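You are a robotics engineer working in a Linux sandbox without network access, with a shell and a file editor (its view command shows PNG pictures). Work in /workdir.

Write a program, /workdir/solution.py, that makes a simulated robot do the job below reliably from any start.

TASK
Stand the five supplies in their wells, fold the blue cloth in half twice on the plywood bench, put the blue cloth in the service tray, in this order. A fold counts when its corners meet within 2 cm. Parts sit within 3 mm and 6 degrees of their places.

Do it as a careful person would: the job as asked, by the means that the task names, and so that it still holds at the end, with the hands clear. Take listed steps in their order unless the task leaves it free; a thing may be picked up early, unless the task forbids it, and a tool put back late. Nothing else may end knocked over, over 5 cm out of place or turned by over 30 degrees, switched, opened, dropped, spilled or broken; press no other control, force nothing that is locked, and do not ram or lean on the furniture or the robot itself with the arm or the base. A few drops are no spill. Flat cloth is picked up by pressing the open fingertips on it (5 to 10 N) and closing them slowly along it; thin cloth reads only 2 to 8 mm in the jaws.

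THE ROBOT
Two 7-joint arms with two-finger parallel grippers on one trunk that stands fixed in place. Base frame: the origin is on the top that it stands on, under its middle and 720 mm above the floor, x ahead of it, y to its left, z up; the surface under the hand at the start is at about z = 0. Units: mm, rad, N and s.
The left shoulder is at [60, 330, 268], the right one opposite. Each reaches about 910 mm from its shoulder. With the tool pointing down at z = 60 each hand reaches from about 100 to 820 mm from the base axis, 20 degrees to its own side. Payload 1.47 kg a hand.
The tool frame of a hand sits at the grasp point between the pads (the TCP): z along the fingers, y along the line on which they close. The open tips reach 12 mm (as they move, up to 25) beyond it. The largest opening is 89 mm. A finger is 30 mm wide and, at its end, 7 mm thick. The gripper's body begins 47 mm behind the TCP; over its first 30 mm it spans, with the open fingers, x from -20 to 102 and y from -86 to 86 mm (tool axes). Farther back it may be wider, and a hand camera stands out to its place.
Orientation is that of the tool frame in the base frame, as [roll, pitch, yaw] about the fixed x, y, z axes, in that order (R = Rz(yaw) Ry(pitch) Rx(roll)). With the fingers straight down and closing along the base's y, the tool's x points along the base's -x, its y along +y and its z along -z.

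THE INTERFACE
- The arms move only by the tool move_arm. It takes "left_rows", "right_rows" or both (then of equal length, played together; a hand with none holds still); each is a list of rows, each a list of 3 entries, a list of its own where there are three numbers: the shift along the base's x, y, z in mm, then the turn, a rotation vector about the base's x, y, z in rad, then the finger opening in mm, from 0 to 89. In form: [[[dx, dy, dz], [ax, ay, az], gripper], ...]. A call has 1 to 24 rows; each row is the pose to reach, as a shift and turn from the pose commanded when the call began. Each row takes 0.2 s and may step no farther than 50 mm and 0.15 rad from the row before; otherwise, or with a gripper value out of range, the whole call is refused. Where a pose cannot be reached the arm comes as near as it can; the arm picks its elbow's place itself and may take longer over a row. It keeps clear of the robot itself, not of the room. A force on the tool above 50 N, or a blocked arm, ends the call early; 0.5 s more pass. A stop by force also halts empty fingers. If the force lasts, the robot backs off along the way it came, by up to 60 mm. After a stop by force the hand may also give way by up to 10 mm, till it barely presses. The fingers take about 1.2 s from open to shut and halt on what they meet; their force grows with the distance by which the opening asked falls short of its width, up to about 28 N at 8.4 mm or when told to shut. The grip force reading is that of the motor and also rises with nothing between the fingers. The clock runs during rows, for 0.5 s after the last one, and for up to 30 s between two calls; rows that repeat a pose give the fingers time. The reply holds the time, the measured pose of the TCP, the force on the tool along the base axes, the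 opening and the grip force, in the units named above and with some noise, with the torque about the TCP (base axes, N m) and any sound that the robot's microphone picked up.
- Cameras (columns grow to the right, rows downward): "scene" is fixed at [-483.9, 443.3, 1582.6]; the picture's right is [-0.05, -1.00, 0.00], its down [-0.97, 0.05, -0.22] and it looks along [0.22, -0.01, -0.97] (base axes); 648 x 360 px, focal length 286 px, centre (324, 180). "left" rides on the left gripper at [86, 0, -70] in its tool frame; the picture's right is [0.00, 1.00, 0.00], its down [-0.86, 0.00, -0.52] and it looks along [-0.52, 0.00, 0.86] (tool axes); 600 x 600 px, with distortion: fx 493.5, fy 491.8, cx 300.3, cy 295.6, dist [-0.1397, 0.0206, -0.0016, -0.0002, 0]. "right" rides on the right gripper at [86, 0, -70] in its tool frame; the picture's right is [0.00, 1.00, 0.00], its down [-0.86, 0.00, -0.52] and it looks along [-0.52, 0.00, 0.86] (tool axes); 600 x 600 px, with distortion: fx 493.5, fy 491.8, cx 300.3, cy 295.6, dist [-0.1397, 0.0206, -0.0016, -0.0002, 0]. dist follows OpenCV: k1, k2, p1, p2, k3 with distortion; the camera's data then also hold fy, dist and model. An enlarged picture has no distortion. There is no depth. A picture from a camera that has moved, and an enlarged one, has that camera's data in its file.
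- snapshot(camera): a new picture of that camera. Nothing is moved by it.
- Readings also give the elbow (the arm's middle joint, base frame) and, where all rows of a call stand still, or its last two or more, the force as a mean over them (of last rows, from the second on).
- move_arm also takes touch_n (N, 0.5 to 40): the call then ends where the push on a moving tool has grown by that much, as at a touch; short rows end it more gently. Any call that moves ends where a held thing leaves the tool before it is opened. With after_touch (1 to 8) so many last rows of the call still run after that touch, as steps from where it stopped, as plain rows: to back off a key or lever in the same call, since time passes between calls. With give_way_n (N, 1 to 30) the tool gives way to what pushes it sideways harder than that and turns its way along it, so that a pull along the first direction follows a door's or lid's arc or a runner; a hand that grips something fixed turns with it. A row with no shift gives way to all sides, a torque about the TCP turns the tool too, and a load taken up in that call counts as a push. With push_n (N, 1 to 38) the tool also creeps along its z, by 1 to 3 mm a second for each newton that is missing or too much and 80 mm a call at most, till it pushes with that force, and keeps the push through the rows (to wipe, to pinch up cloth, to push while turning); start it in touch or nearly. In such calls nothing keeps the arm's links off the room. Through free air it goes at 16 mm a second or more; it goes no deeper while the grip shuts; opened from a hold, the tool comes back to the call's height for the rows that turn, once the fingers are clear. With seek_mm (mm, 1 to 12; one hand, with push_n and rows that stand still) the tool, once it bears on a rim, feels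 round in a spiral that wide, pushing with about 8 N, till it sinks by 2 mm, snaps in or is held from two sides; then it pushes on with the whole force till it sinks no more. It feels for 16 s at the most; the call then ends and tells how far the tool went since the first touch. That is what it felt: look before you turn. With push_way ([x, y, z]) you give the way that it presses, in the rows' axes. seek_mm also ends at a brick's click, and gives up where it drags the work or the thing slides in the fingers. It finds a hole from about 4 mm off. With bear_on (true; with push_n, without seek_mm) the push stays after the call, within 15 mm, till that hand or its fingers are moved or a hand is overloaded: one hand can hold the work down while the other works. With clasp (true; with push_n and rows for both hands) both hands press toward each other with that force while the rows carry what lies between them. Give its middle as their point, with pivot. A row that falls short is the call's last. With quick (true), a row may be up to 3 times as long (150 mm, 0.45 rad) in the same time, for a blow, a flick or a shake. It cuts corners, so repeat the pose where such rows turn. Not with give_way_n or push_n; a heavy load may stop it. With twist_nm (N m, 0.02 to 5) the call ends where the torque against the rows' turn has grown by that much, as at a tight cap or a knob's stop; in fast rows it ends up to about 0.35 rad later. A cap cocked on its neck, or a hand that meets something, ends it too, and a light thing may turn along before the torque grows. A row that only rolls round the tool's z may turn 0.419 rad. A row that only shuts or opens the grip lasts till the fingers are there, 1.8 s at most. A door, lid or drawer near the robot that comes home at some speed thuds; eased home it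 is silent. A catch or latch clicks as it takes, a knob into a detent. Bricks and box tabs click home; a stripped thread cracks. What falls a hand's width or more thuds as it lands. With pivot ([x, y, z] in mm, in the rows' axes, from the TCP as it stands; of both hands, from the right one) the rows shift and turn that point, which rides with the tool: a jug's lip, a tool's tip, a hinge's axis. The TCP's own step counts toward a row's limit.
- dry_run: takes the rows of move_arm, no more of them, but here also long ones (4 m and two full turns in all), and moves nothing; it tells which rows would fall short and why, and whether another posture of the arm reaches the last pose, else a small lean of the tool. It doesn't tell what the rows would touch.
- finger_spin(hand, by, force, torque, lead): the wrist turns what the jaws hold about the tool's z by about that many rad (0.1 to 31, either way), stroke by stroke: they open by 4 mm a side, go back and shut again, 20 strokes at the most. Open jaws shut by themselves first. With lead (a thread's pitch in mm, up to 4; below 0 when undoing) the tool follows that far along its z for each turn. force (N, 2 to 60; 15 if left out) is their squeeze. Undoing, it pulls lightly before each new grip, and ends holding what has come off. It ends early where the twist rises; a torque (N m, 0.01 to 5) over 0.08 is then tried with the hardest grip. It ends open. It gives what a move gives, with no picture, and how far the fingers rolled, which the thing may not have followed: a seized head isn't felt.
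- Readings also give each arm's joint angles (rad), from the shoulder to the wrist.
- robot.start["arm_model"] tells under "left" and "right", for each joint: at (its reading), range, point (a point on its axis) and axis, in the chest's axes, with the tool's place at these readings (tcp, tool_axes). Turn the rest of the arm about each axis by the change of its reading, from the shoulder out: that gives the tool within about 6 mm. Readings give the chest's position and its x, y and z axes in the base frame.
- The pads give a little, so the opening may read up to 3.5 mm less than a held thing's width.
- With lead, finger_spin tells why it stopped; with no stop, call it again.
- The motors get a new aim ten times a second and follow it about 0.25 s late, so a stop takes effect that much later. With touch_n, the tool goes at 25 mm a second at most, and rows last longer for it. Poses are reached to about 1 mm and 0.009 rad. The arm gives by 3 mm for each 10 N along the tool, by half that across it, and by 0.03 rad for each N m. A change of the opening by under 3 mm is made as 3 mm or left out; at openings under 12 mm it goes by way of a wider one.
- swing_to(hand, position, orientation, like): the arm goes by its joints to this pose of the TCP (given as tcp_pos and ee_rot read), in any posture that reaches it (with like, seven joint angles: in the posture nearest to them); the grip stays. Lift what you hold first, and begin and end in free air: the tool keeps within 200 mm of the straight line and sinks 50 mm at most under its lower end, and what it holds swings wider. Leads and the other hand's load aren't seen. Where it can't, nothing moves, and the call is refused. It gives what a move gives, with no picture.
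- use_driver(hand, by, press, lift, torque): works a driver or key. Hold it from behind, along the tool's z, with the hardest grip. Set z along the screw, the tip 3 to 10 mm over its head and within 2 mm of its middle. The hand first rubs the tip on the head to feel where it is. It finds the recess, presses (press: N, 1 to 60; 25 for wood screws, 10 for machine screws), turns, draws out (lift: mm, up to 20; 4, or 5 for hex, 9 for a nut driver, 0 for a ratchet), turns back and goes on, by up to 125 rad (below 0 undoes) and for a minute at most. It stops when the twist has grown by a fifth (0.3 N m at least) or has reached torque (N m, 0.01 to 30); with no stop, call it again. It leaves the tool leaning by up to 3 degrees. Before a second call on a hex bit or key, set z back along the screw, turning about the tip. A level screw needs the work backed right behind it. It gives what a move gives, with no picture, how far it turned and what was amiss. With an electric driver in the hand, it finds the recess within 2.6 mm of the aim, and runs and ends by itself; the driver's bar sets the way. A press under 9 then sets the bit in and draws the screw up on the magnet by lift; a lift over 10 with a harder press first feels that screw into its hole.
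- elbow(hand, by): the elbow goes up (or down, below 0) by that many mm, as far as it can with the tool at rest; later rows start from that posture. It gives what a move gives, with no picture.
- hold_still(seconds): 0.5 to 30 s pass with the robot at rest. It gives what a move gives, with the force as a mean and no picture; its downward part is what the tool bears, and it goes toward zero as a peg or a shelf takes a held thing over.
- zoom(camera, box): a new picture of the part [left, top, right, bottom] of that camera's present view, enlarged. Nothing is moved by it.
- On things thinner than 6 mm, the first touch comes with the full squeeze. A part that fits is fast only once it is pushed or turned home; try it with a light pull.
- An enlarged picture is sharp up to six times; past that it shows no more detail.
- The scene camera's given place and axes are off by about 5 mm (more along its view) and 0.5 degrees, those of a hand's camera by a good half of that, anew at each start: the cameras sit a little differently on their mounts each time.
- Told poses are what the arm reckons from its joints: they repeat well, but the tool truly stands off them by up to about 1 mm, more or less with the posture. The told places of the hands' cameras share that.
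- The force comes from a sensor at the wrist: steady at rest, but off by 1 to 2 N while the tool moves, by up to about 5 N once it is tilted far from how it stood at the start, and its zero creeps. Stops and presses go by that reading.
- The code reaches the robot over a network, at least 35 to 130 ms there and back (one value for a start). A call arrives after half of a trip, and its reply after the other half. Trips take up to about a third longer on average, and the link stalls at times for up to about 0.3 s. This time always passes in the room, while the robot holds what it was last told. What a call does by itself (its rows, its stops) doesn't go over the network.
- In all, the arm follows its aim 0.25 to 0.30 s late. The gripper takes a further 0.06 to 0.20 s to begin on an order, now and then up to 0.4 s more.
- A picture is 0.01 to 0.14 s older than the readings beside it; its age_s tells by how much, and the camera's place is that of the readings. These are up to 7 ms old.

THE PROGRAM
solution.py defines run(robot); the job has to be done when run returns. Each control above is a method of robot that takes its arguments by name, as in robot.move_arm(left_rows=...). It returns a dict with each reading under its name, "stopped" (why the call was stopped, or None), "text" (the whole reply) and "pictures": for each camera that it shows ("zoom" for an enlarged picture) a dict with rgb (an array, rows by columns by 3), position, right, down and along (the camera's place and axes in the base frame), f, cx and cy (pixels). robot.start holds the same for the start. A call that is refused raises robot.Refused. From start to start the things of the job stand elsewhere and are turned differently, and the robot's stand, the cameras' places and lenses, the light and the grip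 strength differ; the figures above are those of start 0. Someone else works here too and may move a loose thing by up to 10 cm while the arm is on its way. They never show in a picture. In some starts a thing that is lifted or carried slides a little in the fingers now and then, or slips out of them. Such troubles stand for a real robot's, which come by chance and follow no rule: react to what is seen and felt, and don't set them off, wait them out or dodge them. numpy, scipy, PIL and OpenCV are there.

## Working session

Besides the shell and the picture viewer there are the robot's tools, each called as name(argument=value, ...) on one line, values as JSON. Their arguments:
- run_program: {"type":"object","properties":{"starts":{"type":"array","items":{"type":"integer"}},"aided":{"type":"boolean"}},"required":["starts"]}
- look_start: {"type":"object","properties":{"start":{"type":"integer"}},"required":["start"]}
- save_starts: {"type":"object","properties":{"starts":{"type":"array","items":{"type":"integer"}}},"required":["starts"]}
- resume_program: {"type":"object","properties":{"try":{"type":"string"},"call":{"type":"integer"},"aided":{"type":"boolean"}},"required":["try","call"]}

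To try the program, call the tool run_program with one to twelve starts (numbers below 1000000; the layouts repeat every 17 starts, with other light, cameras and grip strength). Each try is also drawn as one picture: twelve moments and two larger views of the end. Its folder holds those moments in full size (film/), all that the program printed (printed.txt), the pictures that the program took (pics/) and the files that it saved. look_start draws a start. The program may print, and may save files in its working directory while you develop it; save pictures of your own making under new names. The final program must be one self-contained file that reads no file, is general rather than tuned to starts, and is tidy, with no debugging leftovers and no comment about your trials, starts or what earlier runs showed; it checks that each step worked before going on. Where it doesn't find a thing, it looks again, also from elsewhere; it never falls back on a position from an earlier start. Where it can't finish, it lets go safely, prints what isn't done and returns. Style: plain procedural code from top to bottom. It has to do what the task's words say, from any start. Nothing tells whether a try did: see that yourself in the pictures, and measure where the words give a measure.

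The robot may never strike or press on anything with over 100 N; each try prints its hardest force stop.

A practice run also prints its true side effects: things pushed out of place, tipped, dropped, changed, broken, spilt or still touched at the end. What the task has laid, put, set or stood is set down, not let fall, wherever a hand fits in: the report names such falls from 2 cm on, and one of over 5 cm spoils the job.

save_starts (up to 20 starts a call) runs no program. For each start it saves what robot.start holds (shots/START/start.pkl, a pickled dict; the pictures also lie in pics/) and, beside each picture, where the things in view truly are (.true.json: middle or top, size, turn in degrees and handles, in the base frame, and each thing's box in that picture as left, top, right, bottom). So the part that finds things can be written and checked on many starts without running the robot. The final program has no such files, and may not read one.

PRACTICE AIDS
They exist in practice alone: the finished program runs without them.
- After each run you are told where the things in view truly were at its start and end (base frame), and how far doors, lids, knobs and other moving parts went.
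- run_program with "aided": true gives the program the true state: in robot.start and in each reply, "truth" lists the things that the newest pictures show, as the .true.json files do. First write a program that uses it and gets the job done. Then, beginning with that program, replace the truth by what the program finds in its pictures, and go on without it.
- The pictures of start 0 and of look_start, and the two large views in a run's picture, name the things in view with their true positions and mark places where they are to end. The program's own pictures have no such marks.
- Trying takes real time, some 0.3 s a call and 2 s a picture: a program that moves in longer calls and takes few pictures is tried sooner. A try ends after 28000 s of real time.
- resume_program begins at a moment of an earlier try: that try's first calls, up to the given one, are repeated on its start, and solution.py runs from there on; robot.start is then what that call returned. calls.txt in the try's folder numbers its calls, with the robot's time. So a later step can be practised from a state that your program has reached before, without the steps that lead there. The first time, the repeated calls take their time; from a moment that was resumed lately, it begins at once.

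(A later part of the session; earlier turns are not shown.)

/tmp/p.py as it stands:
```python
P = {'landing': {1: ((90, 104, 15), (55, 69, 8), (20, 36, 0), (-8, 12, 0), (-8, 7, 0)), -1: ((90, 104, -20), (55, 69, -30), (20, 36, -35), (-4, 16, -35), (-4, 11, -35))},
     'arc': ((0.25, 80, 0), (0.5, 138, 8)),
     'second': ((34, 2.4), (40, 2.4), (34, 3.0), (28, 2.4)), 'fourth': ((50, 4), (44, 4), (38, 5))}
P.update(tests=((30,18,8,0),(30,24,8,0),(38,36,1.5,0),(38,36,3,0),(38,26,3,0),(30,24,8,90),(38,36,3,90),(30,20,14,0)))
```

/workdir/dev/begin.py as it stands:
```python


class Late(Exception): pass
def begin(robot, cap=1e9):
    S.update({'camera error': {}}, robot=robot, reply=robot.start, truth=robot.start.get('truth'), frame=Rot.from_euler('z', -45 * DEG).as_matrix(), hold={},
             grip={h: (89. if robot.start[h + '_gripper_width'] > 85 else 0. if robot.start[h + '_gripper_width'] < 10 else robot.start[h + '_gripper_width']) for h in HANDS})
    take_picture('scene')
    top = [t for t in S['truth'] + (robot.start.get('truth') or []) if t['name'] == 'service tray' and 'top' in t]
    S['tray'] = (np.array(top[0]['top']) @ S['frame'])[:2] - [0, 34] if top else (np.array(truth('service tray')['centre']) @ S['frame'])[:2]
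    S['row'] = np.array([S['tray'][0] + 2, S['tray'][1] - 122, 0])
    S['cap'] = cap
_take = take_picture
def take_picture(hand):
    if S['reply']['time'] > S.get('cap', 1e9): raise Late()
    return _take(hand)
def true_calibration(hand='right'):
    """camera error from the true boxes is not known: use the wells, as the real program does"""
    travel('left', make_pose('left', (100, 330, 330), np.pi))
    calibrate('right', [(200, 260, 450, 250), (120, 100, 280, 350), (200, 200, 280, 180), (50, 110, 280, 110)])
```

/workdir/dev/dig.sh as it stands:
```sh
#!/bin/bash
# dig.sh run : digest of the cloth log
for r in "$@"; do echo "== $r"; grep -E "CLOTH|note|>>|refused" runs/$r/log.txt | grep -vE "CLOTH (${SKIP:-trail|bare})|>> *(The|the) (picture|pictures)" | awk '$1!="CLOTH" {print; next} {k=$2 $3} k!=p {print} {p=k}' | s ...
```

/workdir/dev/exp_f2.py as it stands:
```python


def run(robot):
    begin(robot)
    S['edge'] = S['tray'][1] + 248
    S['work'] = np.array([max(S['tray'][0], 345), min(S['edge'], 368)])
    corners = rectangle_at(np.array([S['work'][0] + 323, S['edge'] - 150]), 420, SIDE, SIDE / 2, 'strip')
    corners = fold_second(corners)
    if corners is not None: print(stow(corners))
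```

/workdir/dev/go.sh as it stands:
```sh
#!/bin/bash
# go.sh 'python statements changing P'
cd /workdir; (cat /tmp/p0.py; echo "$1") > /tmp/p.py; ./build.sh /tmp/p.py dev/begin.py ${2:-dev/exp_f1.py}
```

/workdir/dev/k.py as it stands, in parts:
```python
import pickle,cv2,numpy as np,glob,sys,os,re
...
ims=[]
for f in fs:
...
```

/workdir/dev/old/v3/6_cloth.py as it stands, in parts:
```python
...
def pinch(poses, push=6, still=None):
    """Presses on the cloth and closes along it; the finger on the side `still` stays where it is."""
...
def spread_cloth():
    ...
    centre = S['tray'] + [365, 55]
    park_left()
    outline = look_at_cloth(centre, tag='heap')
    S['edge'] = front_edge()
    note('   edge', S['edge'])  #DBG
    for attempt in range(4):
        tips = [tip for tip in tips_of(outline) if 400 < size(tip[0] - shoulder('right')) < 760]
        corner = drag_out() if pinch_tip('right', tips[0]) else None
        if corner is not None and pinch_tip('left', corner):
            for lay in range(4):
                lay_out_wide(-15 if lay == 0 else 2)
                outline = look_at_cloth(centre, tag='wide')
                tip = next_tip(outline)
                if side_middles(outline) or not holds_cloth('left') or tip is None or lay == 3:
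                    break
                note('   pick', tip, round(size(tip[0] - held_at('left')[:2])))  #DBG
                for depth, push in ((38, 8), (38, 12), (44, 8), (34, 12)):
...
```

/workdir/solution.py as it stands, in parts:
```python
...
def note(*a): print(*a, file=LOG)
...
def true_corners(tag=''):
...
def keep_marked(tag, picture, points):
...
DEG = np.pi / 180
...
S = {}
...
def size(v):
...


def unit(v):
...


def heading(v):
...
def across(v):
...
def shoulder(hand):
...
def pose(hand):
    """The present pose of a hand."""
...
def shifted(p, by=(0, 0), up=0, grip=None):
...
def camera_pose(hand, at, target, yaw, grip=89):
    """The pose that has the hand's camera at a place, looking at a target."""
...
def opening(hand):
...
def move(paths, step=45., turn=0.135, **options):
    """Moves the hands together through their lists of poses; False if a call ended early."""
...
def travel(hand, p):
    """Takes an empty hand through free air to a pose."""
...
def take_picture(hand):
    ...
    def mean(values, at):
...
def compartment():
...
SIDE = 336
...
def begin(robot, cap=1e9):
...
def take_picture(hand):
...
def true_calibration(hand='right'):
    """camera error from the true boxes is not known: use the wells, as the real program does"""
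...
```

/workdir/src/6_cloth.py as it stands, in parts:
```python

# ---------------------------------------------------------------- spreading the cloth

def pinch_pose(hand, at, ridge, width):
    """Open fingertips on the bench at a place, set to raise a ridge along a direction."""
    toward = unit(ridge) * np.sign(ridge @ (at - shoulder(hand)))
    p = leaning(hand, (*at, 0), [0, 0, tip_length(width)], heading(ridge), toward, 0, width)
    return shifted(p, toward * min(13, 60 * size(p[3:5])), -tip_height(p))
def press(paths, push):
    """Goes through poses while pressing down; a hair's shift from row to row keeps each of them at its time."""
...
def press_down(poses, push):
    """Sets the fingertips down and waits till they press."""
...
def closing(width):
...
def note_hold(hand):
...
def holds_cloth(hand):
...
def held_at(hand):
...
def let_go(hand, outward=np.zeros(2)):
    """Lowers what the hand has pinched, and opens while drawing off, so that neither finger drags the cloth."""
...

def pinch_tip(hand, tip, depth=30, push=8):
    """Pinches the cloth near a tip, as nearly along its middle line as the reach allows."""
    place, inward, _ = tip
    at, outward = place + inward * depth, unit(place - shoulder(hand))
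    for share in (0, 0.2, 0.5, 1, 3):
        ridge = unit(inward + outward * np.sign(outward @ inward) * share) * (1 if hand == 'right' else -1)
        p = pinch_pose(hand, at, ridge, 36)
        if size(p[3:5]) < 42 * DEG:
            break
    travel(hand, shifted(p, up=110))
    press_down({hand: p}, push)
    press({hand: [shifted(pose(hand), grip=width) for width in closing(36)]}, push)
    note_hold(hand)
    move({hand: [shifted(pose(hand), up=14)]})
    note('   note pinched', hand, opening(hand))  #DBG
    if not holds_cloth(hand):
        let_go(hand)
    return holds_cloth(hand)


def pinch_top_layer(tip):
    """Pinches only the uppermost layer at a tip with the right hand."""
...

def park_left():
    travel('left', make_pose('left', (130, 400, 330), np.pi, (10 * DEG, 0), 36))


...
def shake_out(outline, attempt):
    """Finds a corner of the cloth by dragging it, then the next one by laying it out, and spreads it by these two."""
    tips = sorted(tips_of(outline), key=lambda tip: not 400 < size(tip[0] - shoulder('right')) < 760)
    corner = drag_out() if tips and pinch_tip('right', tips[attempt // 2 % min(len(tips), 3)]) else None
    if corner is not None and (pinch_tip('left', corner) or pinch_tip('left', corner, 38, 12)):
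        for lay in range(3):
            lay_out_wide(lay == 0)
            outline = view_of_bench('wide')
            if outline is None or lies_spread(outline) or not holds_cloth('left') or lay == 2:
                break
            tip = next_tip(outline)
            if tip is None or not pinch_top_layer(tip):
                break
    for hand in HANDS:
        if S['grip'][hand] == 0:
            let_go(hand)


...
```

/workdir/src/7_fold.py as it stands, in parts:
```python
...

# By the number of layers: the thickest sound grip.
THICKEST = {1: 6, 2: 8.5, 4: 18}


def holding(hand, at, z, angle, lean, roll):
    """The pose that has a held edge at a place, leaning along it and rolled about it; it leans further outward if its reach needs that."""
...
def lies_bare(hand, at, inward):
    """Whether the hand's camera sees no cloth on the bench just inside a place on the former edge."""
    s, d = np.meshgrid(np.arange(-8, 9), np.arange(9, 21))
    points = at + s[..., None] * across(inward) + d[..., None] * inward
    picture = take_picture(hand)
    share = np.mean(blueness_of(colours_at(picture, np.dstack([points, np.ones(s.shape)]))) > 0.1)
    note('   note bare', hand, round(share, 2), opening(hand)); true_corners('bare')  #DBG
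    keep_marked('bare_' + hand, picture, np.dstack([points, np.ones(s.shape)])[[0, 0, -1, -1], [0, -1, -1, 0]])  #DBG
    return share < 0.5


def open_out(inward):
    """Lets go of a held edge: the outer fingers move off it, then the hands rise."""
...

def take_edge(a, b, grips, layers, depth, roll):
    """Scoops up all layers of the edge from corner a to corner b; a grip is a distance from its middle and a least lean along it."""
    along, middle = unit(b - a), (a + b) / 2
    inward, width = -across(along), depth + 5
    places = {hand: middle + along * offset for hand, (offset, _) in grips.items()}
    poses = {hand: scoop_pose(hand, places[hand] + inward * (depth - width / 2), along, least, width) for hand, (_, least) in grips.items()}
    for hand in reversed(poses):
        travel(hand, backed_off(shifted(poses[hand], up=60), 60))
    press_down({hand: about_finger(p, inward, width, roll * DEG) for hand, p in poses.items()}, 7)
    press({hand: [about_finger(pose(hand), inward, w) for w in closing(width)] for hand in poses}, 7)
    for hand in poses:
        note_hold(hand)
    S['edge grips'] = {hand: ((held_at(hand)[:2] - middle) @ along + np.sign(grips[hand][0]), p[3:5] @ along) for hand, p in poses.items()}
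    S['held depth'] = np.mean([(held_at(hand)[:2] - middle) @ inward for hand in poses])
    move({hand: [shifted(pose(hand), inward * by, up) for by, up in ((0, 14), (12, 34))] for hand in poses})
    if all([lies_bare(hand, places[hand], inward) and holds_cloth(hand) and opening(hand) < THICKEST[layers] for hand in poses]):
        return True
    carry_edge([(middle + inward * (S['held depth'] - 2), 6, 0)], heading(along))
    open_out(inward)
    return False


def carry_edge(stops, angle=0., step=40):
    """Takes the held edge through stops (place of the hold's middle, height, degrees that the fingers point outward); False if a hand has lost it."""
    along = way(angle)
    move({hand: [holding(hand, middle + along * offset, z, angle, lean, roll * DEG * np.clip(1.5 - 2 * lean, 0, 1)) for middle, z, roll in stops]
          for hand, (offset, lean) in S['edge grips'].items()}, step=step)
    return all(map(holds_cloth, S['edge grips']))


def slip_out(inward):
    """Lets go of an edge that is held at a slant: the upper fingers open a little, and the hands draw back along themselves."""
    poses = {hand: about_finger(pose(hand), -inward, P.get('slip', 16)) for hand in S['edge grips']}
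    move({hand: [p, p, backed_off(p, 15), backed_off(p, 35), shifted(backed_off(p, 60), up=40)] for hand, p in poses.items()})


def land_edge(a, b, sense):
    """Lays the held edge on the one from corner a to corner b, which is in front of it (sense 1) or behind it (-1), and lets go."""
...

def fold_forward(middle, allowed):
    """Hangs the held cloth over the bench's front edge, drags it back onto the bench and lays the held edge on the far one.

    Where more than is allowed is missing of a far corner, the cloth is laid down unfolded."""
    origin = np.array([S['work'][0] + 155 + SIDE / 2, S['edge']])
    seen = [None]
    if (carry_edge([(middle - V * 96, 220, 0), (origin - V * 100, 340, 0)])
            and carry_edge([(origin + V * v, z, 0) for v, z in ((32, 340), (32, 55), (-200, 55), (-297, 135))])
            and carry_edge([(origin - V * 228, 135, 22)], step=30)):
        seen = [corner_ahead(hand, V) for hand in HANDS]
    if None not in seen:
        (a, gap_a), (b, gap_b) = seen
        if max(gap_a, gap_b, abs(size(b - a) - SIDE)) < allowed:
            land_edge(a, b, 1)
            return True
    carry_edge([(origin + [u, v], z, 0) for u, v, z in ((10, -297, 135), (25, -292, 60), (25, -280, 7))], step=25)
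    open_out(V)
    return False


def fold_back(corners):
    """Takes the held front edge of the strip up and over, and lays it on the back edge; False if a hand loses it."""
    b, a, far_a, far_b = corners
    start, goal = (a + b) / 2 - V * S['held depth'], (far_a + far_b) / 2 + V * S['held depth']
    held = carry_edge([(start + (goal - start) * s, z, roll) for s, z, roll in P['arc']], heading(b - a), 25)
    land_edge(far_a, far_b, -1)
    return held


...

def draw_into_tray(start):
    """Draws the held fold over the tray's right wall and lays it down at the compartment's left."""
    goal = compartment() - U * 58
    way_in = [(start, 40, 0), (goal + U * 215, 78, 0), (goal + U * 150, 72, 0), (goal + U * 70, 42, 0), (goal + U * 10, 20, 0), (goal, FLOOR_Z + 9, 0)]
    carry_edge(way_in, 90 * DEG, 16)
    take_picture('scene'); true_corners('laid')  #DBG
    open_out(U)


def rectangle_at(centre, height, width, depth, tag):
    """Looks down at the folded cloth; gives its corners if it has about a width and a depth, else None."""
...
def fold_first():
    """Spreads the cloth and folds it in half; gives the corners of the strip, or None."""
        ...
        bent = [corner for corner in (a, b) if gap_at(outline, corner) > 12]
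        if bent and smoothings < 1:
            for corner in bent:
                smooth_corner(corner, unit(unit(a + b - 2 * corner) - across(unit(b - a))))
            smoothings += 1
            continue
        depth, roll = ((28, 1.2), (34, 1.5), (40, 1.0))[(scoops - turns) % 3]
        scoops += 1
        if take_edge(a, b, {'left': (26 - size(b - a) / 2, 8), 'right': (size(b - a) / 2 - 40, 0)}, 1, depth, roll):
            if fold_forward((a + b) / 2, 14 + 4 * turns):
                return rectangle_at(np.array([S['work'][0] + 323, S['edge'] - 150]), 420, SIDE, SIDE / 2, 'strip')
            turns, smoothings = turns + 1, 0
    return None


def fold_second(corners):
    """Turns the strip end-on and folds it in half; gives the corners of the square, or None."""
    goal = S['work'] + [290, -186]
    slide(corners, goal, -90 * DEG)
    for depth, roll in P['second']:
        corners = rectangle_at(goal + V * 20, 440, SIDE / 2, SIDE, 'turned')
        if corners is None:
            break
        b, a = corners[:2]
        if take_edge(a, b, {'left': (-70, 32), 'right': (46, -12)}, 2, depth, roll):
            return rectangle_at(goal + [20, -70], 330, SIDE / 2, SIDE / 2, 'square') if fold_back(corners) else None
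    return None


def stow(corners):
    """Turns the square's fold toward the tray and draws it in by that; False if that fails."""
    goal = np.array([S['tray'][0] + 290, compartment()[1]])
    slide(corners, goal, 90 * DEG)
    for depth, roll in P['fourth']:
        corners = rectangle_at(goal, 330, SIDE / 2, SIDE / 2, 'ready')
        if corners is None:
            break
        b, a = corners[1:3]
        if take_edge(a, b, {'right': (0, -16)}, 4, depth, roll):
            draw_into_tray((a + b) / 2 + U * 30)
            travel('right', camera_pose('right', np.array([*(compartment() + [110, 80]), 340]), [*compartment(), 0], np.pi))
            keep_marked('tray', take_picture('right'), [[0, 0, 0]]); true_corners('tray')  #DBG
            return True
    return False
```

View /tmp/m.png

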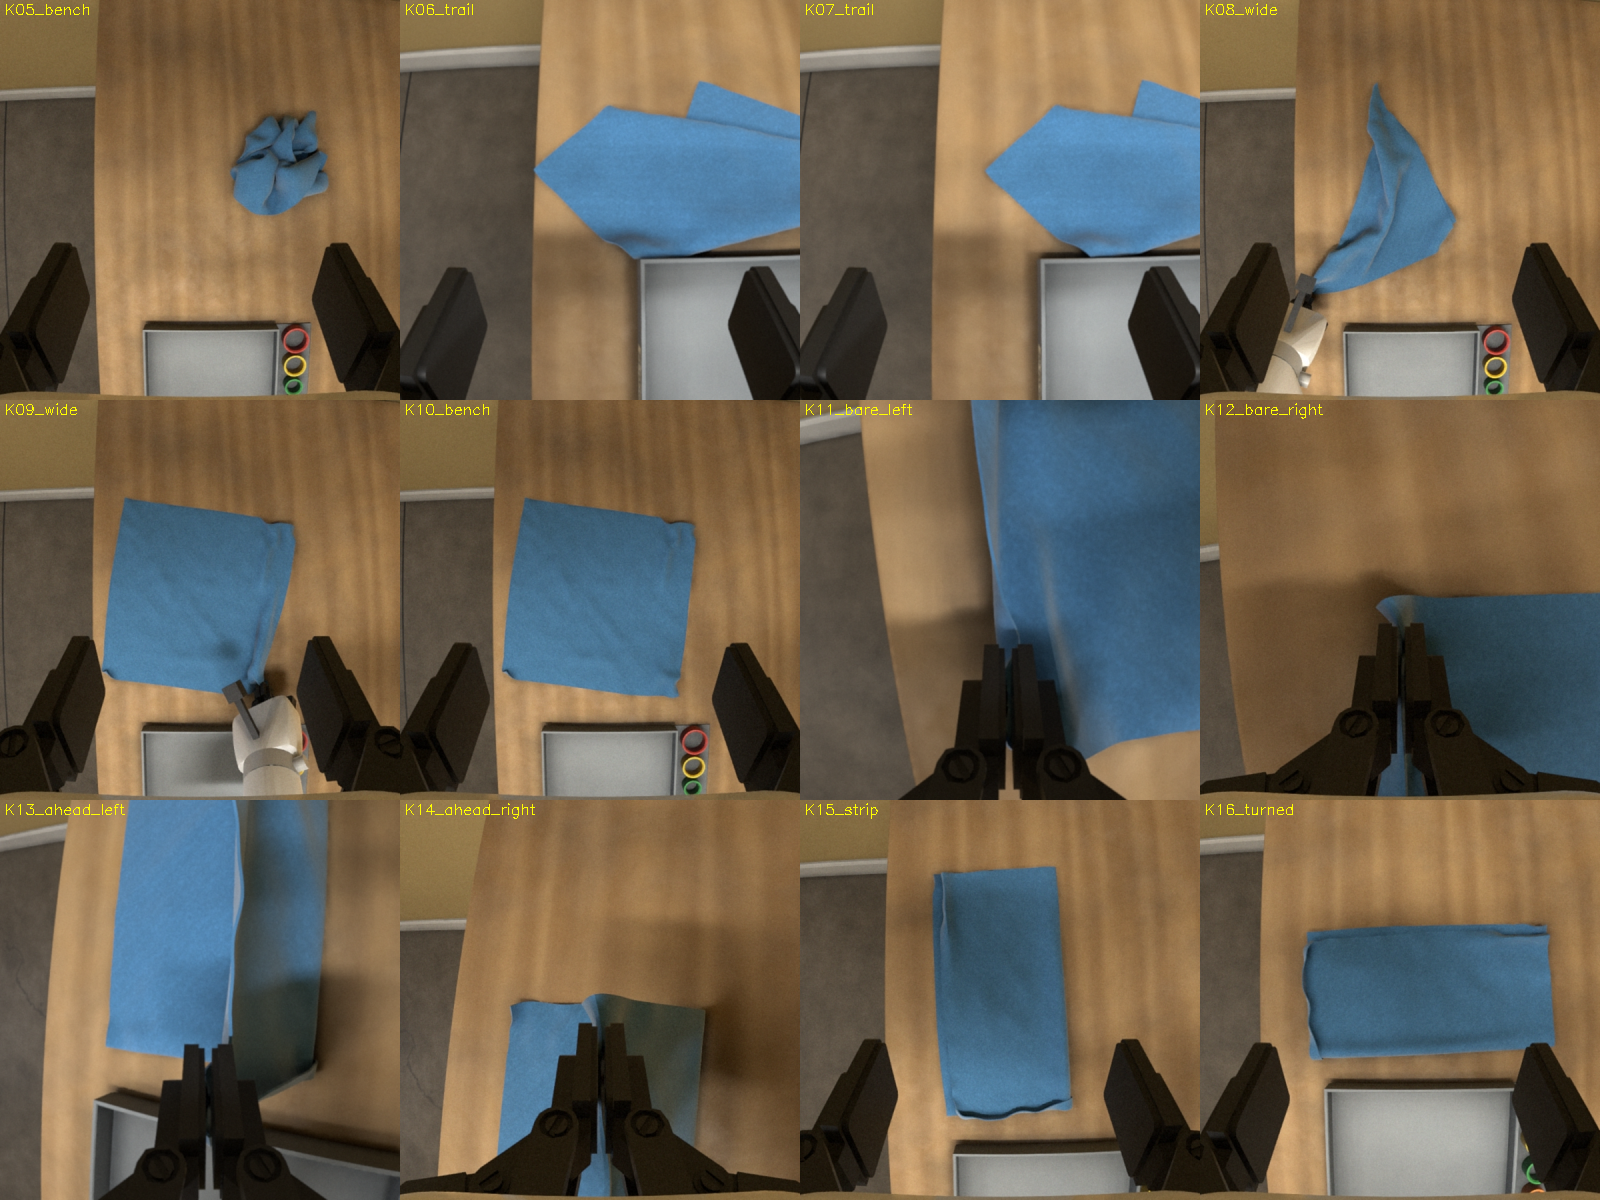

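```bash
cd /workdir && for s in 0 2 3 4 5 6 7 8 9 15; do echo "-- $s"; grep -E "note ahead|CLOTH strip|sides strip" runs/071_start$s/log.txt | head -4 | sed 's/, /,/g; s/^ *//; s/^CLOTH//' | cut -c1-100; done; python3 - <<'E'
import pickle,cv2,numpy as np,glob,os
ims=[]
for s in (0,2,3,4,5,6,7,8,9,15):
    f=sorted(glob.glob(f'runs/071_start{s}/K*strip.png'))[0]
    im=cv2.imread(f)[(60 if s==15 else 170):(310 if s==15 else 420),0:420]; im=cv2.resize(im,None,fx=1.4,fy=1.4,interpolation=cv2.INTER_CUBIC); cv2.putText(im,str(s),(4,14),0,0.5,(0,255,255),1); ims.append(im)
ims=ims[:9]
cv2.imwrite('/tmp/m.png',np.vstack([np.hstack(ims[i:i+3]) for i in (0,3,6)]))
E
```

```text
-- 0
note ahead left [529. 290.] [529. 288.] 0.1
note ahead right [859. 285.] [858.1 284.1] 0.9
 strip 183 [[861,291,5],[537,286,8],[528,296,3],[861,296,4]] [323,15,333,5,332,324] 0.5 19.0
note sides strip [340. 164. 339. 164.] [5,0,1,2] 56216
-- 2
note ahead left [473. 284.] [471.9 286.6] 2.6
note ahead right [800. 287.] [800.7 286.5] 0.6
 strip 179 [[805,284,2],[479,281,14],[473,293,1],[803,298,4]] [326,19,330,14,332,324] 0.51 17.0
note sides strip [336. 167. 339. 163.] [4,2,1,2] 56114
-- 3
note ahead left [524. 298.] [525.  297.1] 1.0
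note ahead right [855. 290.] [856.2 286.4] 0.6
 strip 194 [[855,293,3],[860,297,3],[525,308,1],[530,293,4]] [6,335,17,325,331,330] 0.5 17.0
note sides strip [339. 168. 340. 165.] [4,2,1,1] 56422
-- 4
note ahead left [526. 285.] [522.  288.5] 5.3
note ahead right [854. 283.] [858.7 279.6] 1.7
 strip 178 [[855,286,3],[526,283,3],[526,301,1],[858,286,1]] [329,18,332,3,329,332] 0.5 18.0
note sides strip [337. 167. 339. 159.] [2,4,1,1] 56174
-- 5
note ahead left [502. 313.] [499.2 313.9] 3.0
note ahead right [829. 286.] [832.1 285. ] 2.1
 strip 207 [[825,296,18],[499,308,7],[501,316,4],[831,299,1]] [326,9,330,18,325,332] 0.51 22.0
note sides strip [336. 166. 339. 164.] [2,2,1,1] 56202
-- 6
note ahead left [528. 285.] [527.8 284.2] 0.3
note ahead right [846. 293.] [852.9 290.2] 4.5
 strip 188 [[849,293,6],[547,273,14],[544,287,1],[848,302,16]] [302,19,304,14,304,302] 0.49 20.0
note sides strip [330. 166. 320. 163.] [2,9,1,2] 54208
-- 7
note ahead left [473. 289.] [471.2 288.2] 1.8
note ahead right [804. 293.] [805.4 289.8] 0.6
 strip 184 [[804,278,7],[810,291,6],[479,295,4],[479,293,6]] [15,332,3,325,326,331] 0.51 17.0
note sides strip [341. 165. 342. 164.] [1,6,2,2] 56703
-- 8
note ahead left [521. 275.] [519.7 278.6] 3.5
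note ahead right [854. 283.] [855.1 283.2] 1.1
 strip 177 [[852,286,3],[528,283,5],[525,286,1],[855,295,1]] [325,6,330,9,327,328] 0.5 18.0
note sides strip [334. 164. 339. 163.] [0,5,1,1] 55792
-- 9
note ahead left [521. 272.] [519.9 275. ] 2.9
note ahead right [851. 281.] [853.1 282. ] 2.3
 strip 205 [[850,290,3],[527,274,5],[522,283,4],[853,293,1]] [324,10,331,4,328,327] 0.5 17.0
note sides strip [335. 167. 340. 165.] [1,3,2,1] 56438
-- 15
note ahead left [489. 427.] [489.7 427.1] 0.7
note ahead right [819. 384.] [822.4 380.5] 1.5
 strip 172 [[823,392,6],[506,423,22],[486,409,1],[812,342,1]] [319,32,332,51,337,317] 0.45 22.0
note sides strip [343. 152. 338. 135.] [0,2,2,0] 49428
```

View /tmp/m.png

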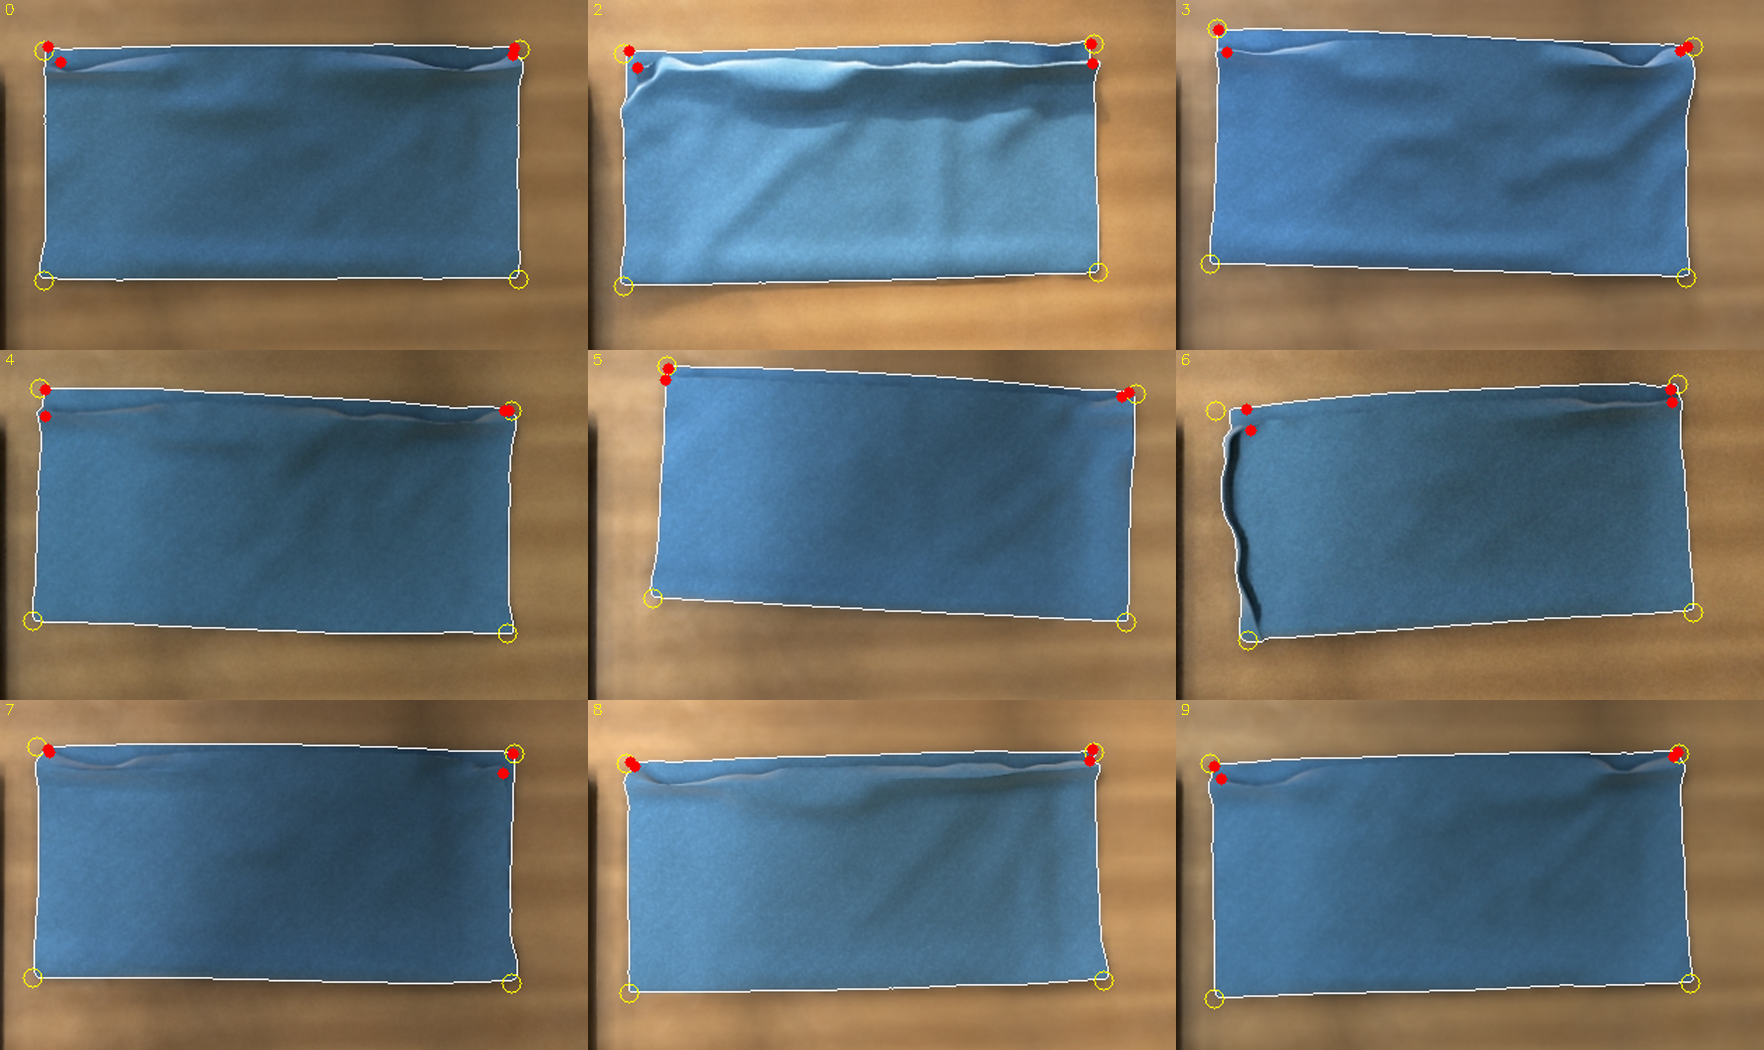

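```bash
cd /workdir && mkdir -p dev/old/v4 && cp src/*.py dev/old/v4/ && python3 - <<'E'
s=open('src/6_cloth.py').read()
old=s[s.index('def pinch_tip('):s.index('def park_left')]
new='''def pinch(hand, p, push):
    """Presses the open fingertips on the cloth, closes them along it and lifts it a little."""
    travel(hand, shifted(p, up=110))
    press_down({hand: p}, push)
    press({hand: [shifted(pose(hand), grip=width) for width in closing(p[6])]}, push)
    note_hold(hand)
    move({hand: [shifted(pose(hand), up=14)] * 2})
    note('   note pinched', hand, p[6], opening(hand))  #DBG


def pinch_tip(hand, tip):
    """Pinches the cloth near a tip, as nearly along its middle line as the reach allows; a narrow pinch takes only the top layer."""
    place, inward, _ = tip
    outward, width = unit(place - shoulder(hand)), 24
    for depth, push in ((30, 8), (34, 10), (30, 12), (40, 8)):
        if S['grip'][hand] == 0:
            width += -5 if holds_cloth(hand) else 6
            let_go(hand)
        for share in (0, 0.2, 0.5, 1, 3):
            ridge = unit(inward + outward * np.sign(outward @ inward) * share) * (1 if hand == 'right' else -1)
            p = pinch_pose(hand, place + inward * depth, ridge, max(width, 16))
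            if size(p[3:5]) < 42 * DEG:
                break
        pinch(hand, p, push)
        if holds_cloth(hand) and opening(hand) < TWO_LAYERS:
            break
    return holds_cloth(hand)


'''
s=s.replace(old,new)
s=s.replace("if corner is not None and (pinch_tip('left', corner) or pinch_tip('left', corner, 38, 12)):","if corner is not None and pinch_tip('left', corner):")
s=s.replace("not pinch_top_layer(tip)","not pinch_tip('right', tip)")
s=s.replace('''# ---------------------------------------------------------------- spreading the cloth
''','''# ---------------------------------------------------------------- spreading the cloth

# A pinch that reads more than this holds two layers.
TWO_LAYERS = 3.3

''')
open('src/6_cloth.py','w').write(s)

s=open('src/7_fold.py').read()
s=s.replace('''# By the number of layers: the thickest sound grip.
THICKEST = {1: 6, 2: 8.5, 4: 18}


''','')
s=s.replace("def take_edge(a, b, grips, layers, depth, roll):","def take_edge(a, b, grips, depth, roll):")
s=s.replace(" and opening(hand) < THICKEST[layers]","")
s=s.replace("roll * DEG * np.clip(1.5 - 2 * lean, 0, 1))","roll * DEG)")
s=s.replace("return share < 0.5","return share < 0.4")
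old=s[s.index('def slip_out('):s.index('def fold_forward')]
new='''def land_edge(a, b):
    """Lays the held edge forward on the one from corner a to corner b, and lets go."""
    ahead = across(unit(b - a))
    goal = (a + b) / 2 - ahead * S['held depth']
    carry_edge([(goal - ahead * back, z, roll) for back, z, roll in P['landing']], heading(b - a), 14)
    take_picture('scene'); true_corners('placed')  #DBG
    open_out(-ahead)


'''
s=s.replace(old,new)
s=s.replace("land_edge(a, b, 1)","land_edge(a, b)")
s=s.replace("if max(gap_a, gap_b, abs(size(b - a) - SIDE)) < allowed:","if max(gap_a, gap_b, 2 * abs(size(b - a) - 333)) < allowed:")
old=s[s.index('def fold_back('):s.index('def draw_into_tray')]
s=s.replace(old,'')
s=s.replace("(size(b - a) / 2 - 40, 0)}, 1, depth, roll)","(size(b - a) / 2 - 40, 0)}, depth, roll)")
old=s[s.index('def fold_second('):]
new='''def fold_second(corners):
    """Lifts the strip by its middle and lays it down doubled, with the fold toward the tray; gives the square's corners, or None."""
    goal = np.array([S['tray'][0] + 215, compartment()[1]])
    for width, push in ((50, 8), (58, 10), (66, 10)):
        along = unit(corners[0] - corners[1] + corners[3] - corners[2])
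        pinch('right', pinch_pose('right', corners.mean(0) + along * P['offset'], -across(along), width), push)
        if opening('right') > TWO_LAYERS:
            at, S['edge grips'] = held_at('right')[:2], {'right': (0, 0)}
            carry_edge([(at, 185, 0)], heading(across(along)), 25)
            carry_edge([(goal + U * 200, 185, 0)] * 3, 90 * DEG, 20)
            take_picture('scene'); true_corners('hang')  #DBG
            carry_edge([(goal + U * back, z, 0) for back, z in P['lay']], 90 * DEG, 16)
            open_out(U)
            return rectangle_at(goal + U * 60, 330, SIDE / 2, SIDE / 2, 'square')
        let_go('right')
        corners = rectangle_at(corners.mean(0), 420, SIDE, SIDE / 2, 'strip')
        if corners is None:
            break
    return None


def stow(corners):
    """Draws the square into the tray by its fold; False if that fails."""
    for depth, roll in P['fourth']:
        b, a = corners[1:3]
        if take_edge(a, b, {'right': (0, -16)}, depth, roll):
            draw_into_tray((a + b) / 2 + U * 30)
            travel('right', camera_pose('right', np.array([*(compartment() + [110, 80]), 340]), [*compartment(), 0], np.pi))
            keep_marked('tray', take_picture('right'), [[0, 0, 0]]); true_corners('tray')  #DBG
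            return True
        corners = rectangle_at(corners.mean(0), 330, SIDE / 2, SIDE / 2, 'ready')
        if corners is None:
            break
    return False
'''
s=s.replace(old,new)
open('src/7_fold.py','w').write(s)
E
cat > /tmp/p0.py <<'E'
P = {'landing': ((90, 104, 15), (55, 69, 8), (20, 36, 0), (-8, 12, 0), (-8, 7, 0)), 'offset': 9, 'lay': ((200, 152), (160, 122), (70, 57), (10, 17), (0, 7)),
     'fourth': ((38, 4), (44, 4), (38, 5))}
E
cp /tmp/p0.py dev/p0.py
cat > dev/exp_cloth.py <<'E'

def run(robot):
    begin(robot, 330)
    try:
        true_calibration()
        for attempt in range(3):
            corners = fold_first()
            corners = None if corners is None else fold_second(corners)
            if corners is not None and stow(corners):
                print('done'); break
    except Late:
        print('late')
E
dev/go.sh "" dev/exp_f2.py; python3 -m pyflakes solution.py 2>/dev/null | head
```

```text
(no output)
```

resume_program(try="071_start8", call=84, aided=true)

```text
start 8: the program ran to its end; ended at 213 s after 20 calls; force stops 0; side effects: none; picture: runs/076_start8/film.png
truly, at the start (base frame, mm): contact spray can middle [76.0, 152.0, 19.0], turned -132.0 degrees; flux bottle middle [118.0, 45.0, 47.0], turned 135.0 degrees; solder tube middle [151.0, -103.0, 12.0], turned 139.0 degrees; glue tube middle [312.0, 3.0, 42.0], turned -110.0 degrees; paste jar middle [273.0, 175.0, 22.0], turned -47.0 degrees; blue cloth middle [590.0, -598.0, 21.0], its own corners [[658.0, -687.0, 8.0], [667.0, -590.0, 1.0], [561.0, -501.0, 1.0], [540.0, -690.0, 1.0]], 20% lying open; plywood bench top [134.0, -219.0, 0.0], turned 135.0 degrees; service tray top [370.0, -153.0, 4.0], turned 135.0 degrees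; service tray middle [346.0, -177.0, 15.0], turned 135.0 degrees; supplies mat middle [205.0, 35.0, 6.0], turned 135.0 degrees
truly, at the end (base frame, mm): contact spray can middle [76.0, 152.0, 19.0], turned -132.0 degrees; flux bottle middle [118.0, 45.0, 47.0], turned 135.0 degrees; solder tube middle [151.0, -103.0, 12.0], turned 139.0 degrees; glue tube middle [312.0, 3.0, 42.0], turned -110.0 degrees; paste jar middle [273.0, 175.0, 22.0], turned -47.0 degrees; blue cloth middle [584.0, -373.0, 10.0], its own corners [[678.0, -350.0, 11.0], [680.0, -349.0, 1.0], [524.0, -359.0, 1.0], [675.0, -480.0, 1.0]], 31% lying open; plywood bench top [134.0, -219.0, 0.0], turned 135.0 degrees; service tray top [370.0, -153.0, 4.0], turned 135.0 degrees; service tray middle [346.0, -177.0, 15.0], turned 135.0 degrees; supplies mat middle [205.0, 35.0, 6.0], turned 135.0 degrees
```

```bash
cd /workdir; SKIP=trail dev/dig.sh $(ls runs | tail -1); python3 dev/k.py 'square|bare|tray' 3 500
```

```text
== 076_start8
C strip 180 [[852,286,3],[528,283,5],[525,286,1],[855,295,1]] [325,6,330,9,327,328] 0.5 18.0
sides strip [338. 166. 342. 164.] [0,5,2,1] 56922
pinched right 50.0 10.8
C hang 200 [[790,221,38],[767,228,27],[669,127,1],[832,186,1]] [26,143,174,66,158,82] 0.17 197.0
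C square 213 [[727,232,11],[728,234,1],[624,117,1],[817,138,1]] [10,156,193,130,155,131] 0.31 49.0
sides square [198. 194. 279. 218.] [3,2,63,93] 34940
```

View /tmp/m.png

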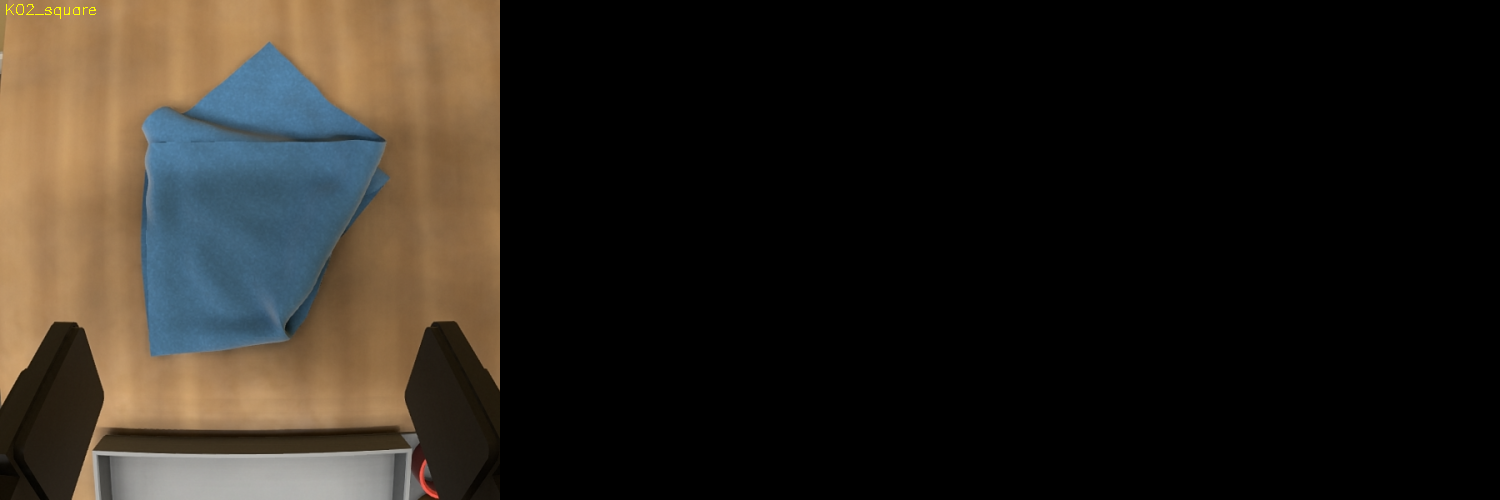

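```bash
cd /workdir && grep -E "^ *(18[5-9]|19[0-9]|20[0-9])\.[0-9]" runs/076_start8/log.txt | cut -c1-120; grep -E "^ *(18[0-9]|19[0-9]|20[0-4])\.[0-9]" runs/074_start8/log.txt | cut -c1-120; python3 - <<'E'
from PIL import Image
im=Image.open('/workdir/runs/076_start8/film.png'); print(im.size)
E
ls runs/076_start8/film runs/076_start8/pics
```

```text
 186.0  r [698.3 205.6  29.7] l[-0.1  0.2] y271 F[0.2 0.4 0.3] w49.6 T[-57.  28.   0.] q[-0.1, 0.6, 0.1, 1.8, -0.1, 0.7,
 188.5  r [699.6 206.8  24.8] l[-0.   0.3] y271 F[-1.1 -1.1  7.7] w50.0 T[-113.   71.    0.] q[-0.1, 0.6, 0.1, 1.8, -0.1
 194.9  r [700.4 207.8  26.9] l[0.3 0.4] y271 F[-0.8 -0.4  8.5] w10.8 T[-64.  64.   0.] q[-0.1, 0.6, 0.1, 1.8, -0.1, 0.7
 195.9  r [698.7 205.8  35.2] l[0.  0.2] y271 F[0.1 0.3 0.1] w10.8 T[-35.  21.   0.] q[-0.1, 0.6, 0.1, 1.8, -0.1, 0.8, -
 197.9  r [698.3 205.5 206.4] l[-0.1 -0.3] y272 F[ 0.1  0.3 -0.5] w10.8 T[-35.  21.   0.] q[-0.1, 0.4, 0.1, 1.6, -0.1, 1
 200.1  r [785.2 154.1 207.7] l[-0.1  0. ] y270 F[-0.   0.1 -0.1] w10.8 T[-21.   7.   0.] q[-0.3, 0.5, 0.1, 1.4, -0.0, 1
 204.8  r [584.6 153.9  28.6] l[0.3 0.2] y270 F[0.2 0.1 0.8] w10.8 T[-7.  7. 20.] q[-0.1, 0.3, 0.1, 2.3, -0.1, 0.5, -0.7
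 206.4  r [568.5 153.9  28.7] l[0.3 0.2] y270 F[0.1 0.2 0.1] w38.0 T[-42.  -0.   0.] q[-0.1, 0.3, 0.1, 2.3, -0.1, 0.5, -
 207.8  r [567.7 153.9 124.5] l[0.3 0.3] y270 F[-0.1  0.1  0. ] w38.0 T[-35. -21.   0.] q[-0.1, 0.1, 0.2, 2.3, -0.0, 0.8
 208.7 swing l [130.3 400.2 330.2] l[10.2  0. ] y180 F[ 0.4 -0.4 -0.4] w37.6 T[64. 64. 10.] q[-0.8, -0.9, 0.7, 2.3, 0.7,
 182.9 swing r [689.6 206.2 132.7] l[-0.1 -0.1] y271 F[-0.1  0.3  0.3] w88.8 T[-42. -28.   0.] q[-0.1, 0.4, 0.1, 1.7, -0
 184.3  r [689.4 206.  132.4] l[-0.1 -0.1] y271 F[-0.1  0.2  0.3] w49.6 T[-42. -14.   0.] q[-0.1, 0.4, 0.1, 1.7, -0.0, 1
 185.9  r [688.9 205.6  30.4] l[-0. -0.] y271 F[0.2 0.5 0.3] w49.6 T[-71.  28.   0.] q[-0.1, 0.6, 0.1, 1.8, -0.1, 0.7, -
 188.3  r [689.8 206.8  24.9] l[0.2 0.4] y271 F[-1.  -0.7  9.4] w50.4 T[-134.  191.   10.] q[-0.1, 0.6, 0.1, 1.8, -0.1, 
 194.1  r [690.7 207.   29. ] l[0.5 0.5] y271 F[-0.9 -0.5  8.6] w6.8 T[-64.  92. -10.] q[-0.1, 0.6, 0.1, 1.8, -0.1, 0.7,
 198.6  l [546.1 328.2 203.2] l[ 10.3 -13.8] y303 F[ 0.  -0.3 -0.4] w86.3 T[49. 21.  0.] q[-2.3, -1.3, 1.9, 0.4, 1.5, 1.
 200.2  r [688.9 205.1  73.6] l[0.3 0.4] y271 F[0.1 0.1 0.1] w4.0 T[-28.  -0. -30.] q[-0.1, 0.5, 0.1, 1.8, -0.1, 0.8, -0
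 202.7  r [760.7 208.9 213.5] l[0.2 0.4] y271 F[-0.1  0.3 -0.2] w4.0 T[-49. -35. -30.] q[-0.2, 0.6, 0.1, 1.3, -0.0, 1.3,
 204.1  r [760.7 208.9 213.4] l[0.3 0.4] y271 F[-0.1  0.2 -0.1] w4.0 T[-49. -21. -30.] q[-0.2, 0.6, 0.1, 1.3, -0.0, 1.3,
(1280, 1000)
runs/076_start8/film:
00_177s.png
01_178s.png
02_178s.png
03_188s.png
04_188s.png
05_200s.png
06_200s.png
07_200s.png
08_200s.png
09_212s.png
10_212s.png
11_213s.png

runs/076_start8/pics:
108_right.json
108_right.png
109_scene.json
109_scene.png
112_right.json
112_right.png
123_scene.json
123_scene.png
131_right.json
131_right.png
```

```bash
cd /workdir && python3 - <<'E'
s=open('src/7_fold.py').read()
s=s.replace("for width, push in ((50, 8), (58, 10), (66, 10)):","for width, push in P['middle']:")
s=s.replace("if opening('right') > TWO_LAYERS:","take_picture('scene'); true_corners('pinched')  #DBG\n        if opening('right') > TWO_LAYERS:")
open('src/7_fold.py','w').write(s)
E
dev/go.sh "P.update(middle=((80,4),))" dev/exp_f2.py
```

```text
(no output)
```

resume_program(try="071_start8", call=84, aided=true)

```text
start 8: the program ran to its end; ended at 217 s after 22 calls; force stops 0; side effects: none; picture: runs/077_start8/film.png
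truly, at the start (base frame, mm): contact spray can middle [76.0, 152.0, 19.0], turned -132.0 degrees; flux bottle middle [118.0, 45.0, 47.0], turned 135.0 degrees; solder tube middle [151.0, -103.0, 12.0], turned 139.0 degrees; glue tube middle [312.0, 3.0, 42.0], turned -110.0 degrees; paste jar middle [273.0, 175.0, 22.0], turned -47.0 degrees; blue cloth middle [590.0, -598.0, 21.0], its own corners [[658.0, -687.0, 8.0], [667.0, -590.0, 1.0], [561.0, -501.0, 1.0], [540.0, -690.0, 1.0]], 20% lying open; plywood bench top [134.0, -219.0, 0.0], turned 135.0 degrees; service tray top [370.0, -153.0, 4.0], turned 135.0 degrees; service tray middle [346.0, -177.0, 15.0], turned 135.0 degrees; supplies mat middle [205.0, 35.0, 6.0], turned 135.0 degrees
truly, at the end (base frame, mm): contact spray can middle [76.0, 152.0, 19.0], turned -132.0 degrees; flux bottle middle [118.0, 45.0, 47.0], turned 135.0 degrees; solder tube middle [151.0, -103.0, 12.0], turned 139.0 degrees; glue tube middle [312.0, 3.0, 42.0], turned -110.0 degrees; paste jar middle [273.0, 175.0, 22.0], turned -47.0 degrees; blue cloth middle [575.0, -369.0, 13.0], its own corners [[673.0, -315.0, 1.0], [674.0, -347.0, 1.0], [641.0, -358.0, 1.0], [662.0, -473.0, 1.0]], 30% lying open; plywood bench top [134.0, -219.0, 0.0], turned 135.0 degrees; service tray top [370.0, -153.0, 4.0], turned 135.0 degrees; service tray middle [346.0, -177.0, 15.0], turned 135.0 degrees; supplies mat middle [205.0, 35.0, 6.0], turned 135.0 degrees
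```

```bash
cd /workdir; r=$(ls runs | tail -1); SKIP=trail dev/dig.sh $r; python3 dev/k.py 'square|bare|tray' 3 500;  grep -E "^ *(18[5-9]|19[0-9]|20[0-9])\.[0-9]" runs/$r/log.txt | cut -c1-90
```

```text
== 077_start8
C strip 180 [[852,286,3],[528,283,5],[525,286,1],[855,295,1]] [325,6,330,9,327,328] 0.5 18.0
sides strip [338. 166. 342. 164.] [0,5,2,1] 56922
pinched right 80.0 10.4
C pinched 200 [[824,287,3],[564,288,5],[561,293,1],[827,296,1]] [261,7,266,9,263,264] 0.41 42.0
C hang 204 [[776,231,58],[764,218,41],[711,190,1],[862,166,1]] [24,73,153,122,96,118] 0.15 212.0
C square 217 [[699,253,1],[722,231,1],[706,200,1],[803,134,1]] [32,35,117,158,54,127] 0.3 35.0
sides square [245. 208. 245. 208.] [75,5,55,54] 35200
 185.9  r [698.8 205.7  22.9] l[ 0.2 -0.2] y271 F[0.1 0.4 0.4] w79.6 T[-64.  21.   0.] q[-
 188.3  r [699.3 206.3  17.8] l[0.2 0. ] y271 F[0.3 0.  3.7] w80.0 T[-64. 106.  10.] q[-0.
 197.5  r [700.  206.8  27.1] l[0.1 0.1] y272 F[ 0.4 -0.1  3.6] w10.4 T[-57.  42.  10.] q[
 198.5  r [701.4 207.8  27. ] l[0.3 0. ] y271 F[-0.8 -0.1 10.1] w10.4 T[-28.  71.  10.] q[
 199.6  r [699.6 205.1  34. ] l[ 0.  -0.3] y271 F[0.2 0.4 0.1] w10.4 T[-49.  21.   0.] q[-
 201.6  r [698.7 205.  206.5] l[0.2 0.2] y272 F[ 0.1  0.4 -0.2] w10.4 T[-78.  21.  10.] q[
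 203.8  r [785.3 154.  207.7] l[-0.1 -0.1] y270 F[0.1 0.2 0. ] w10.0 T[-35.   7.  10.] q[-
 208.5  r [584.5 153.4  29.2] l[-0.  -0.1] y270 F[0.4 0.1 1. ] w10.0 T[-28.  -0.   0.] q[-
```

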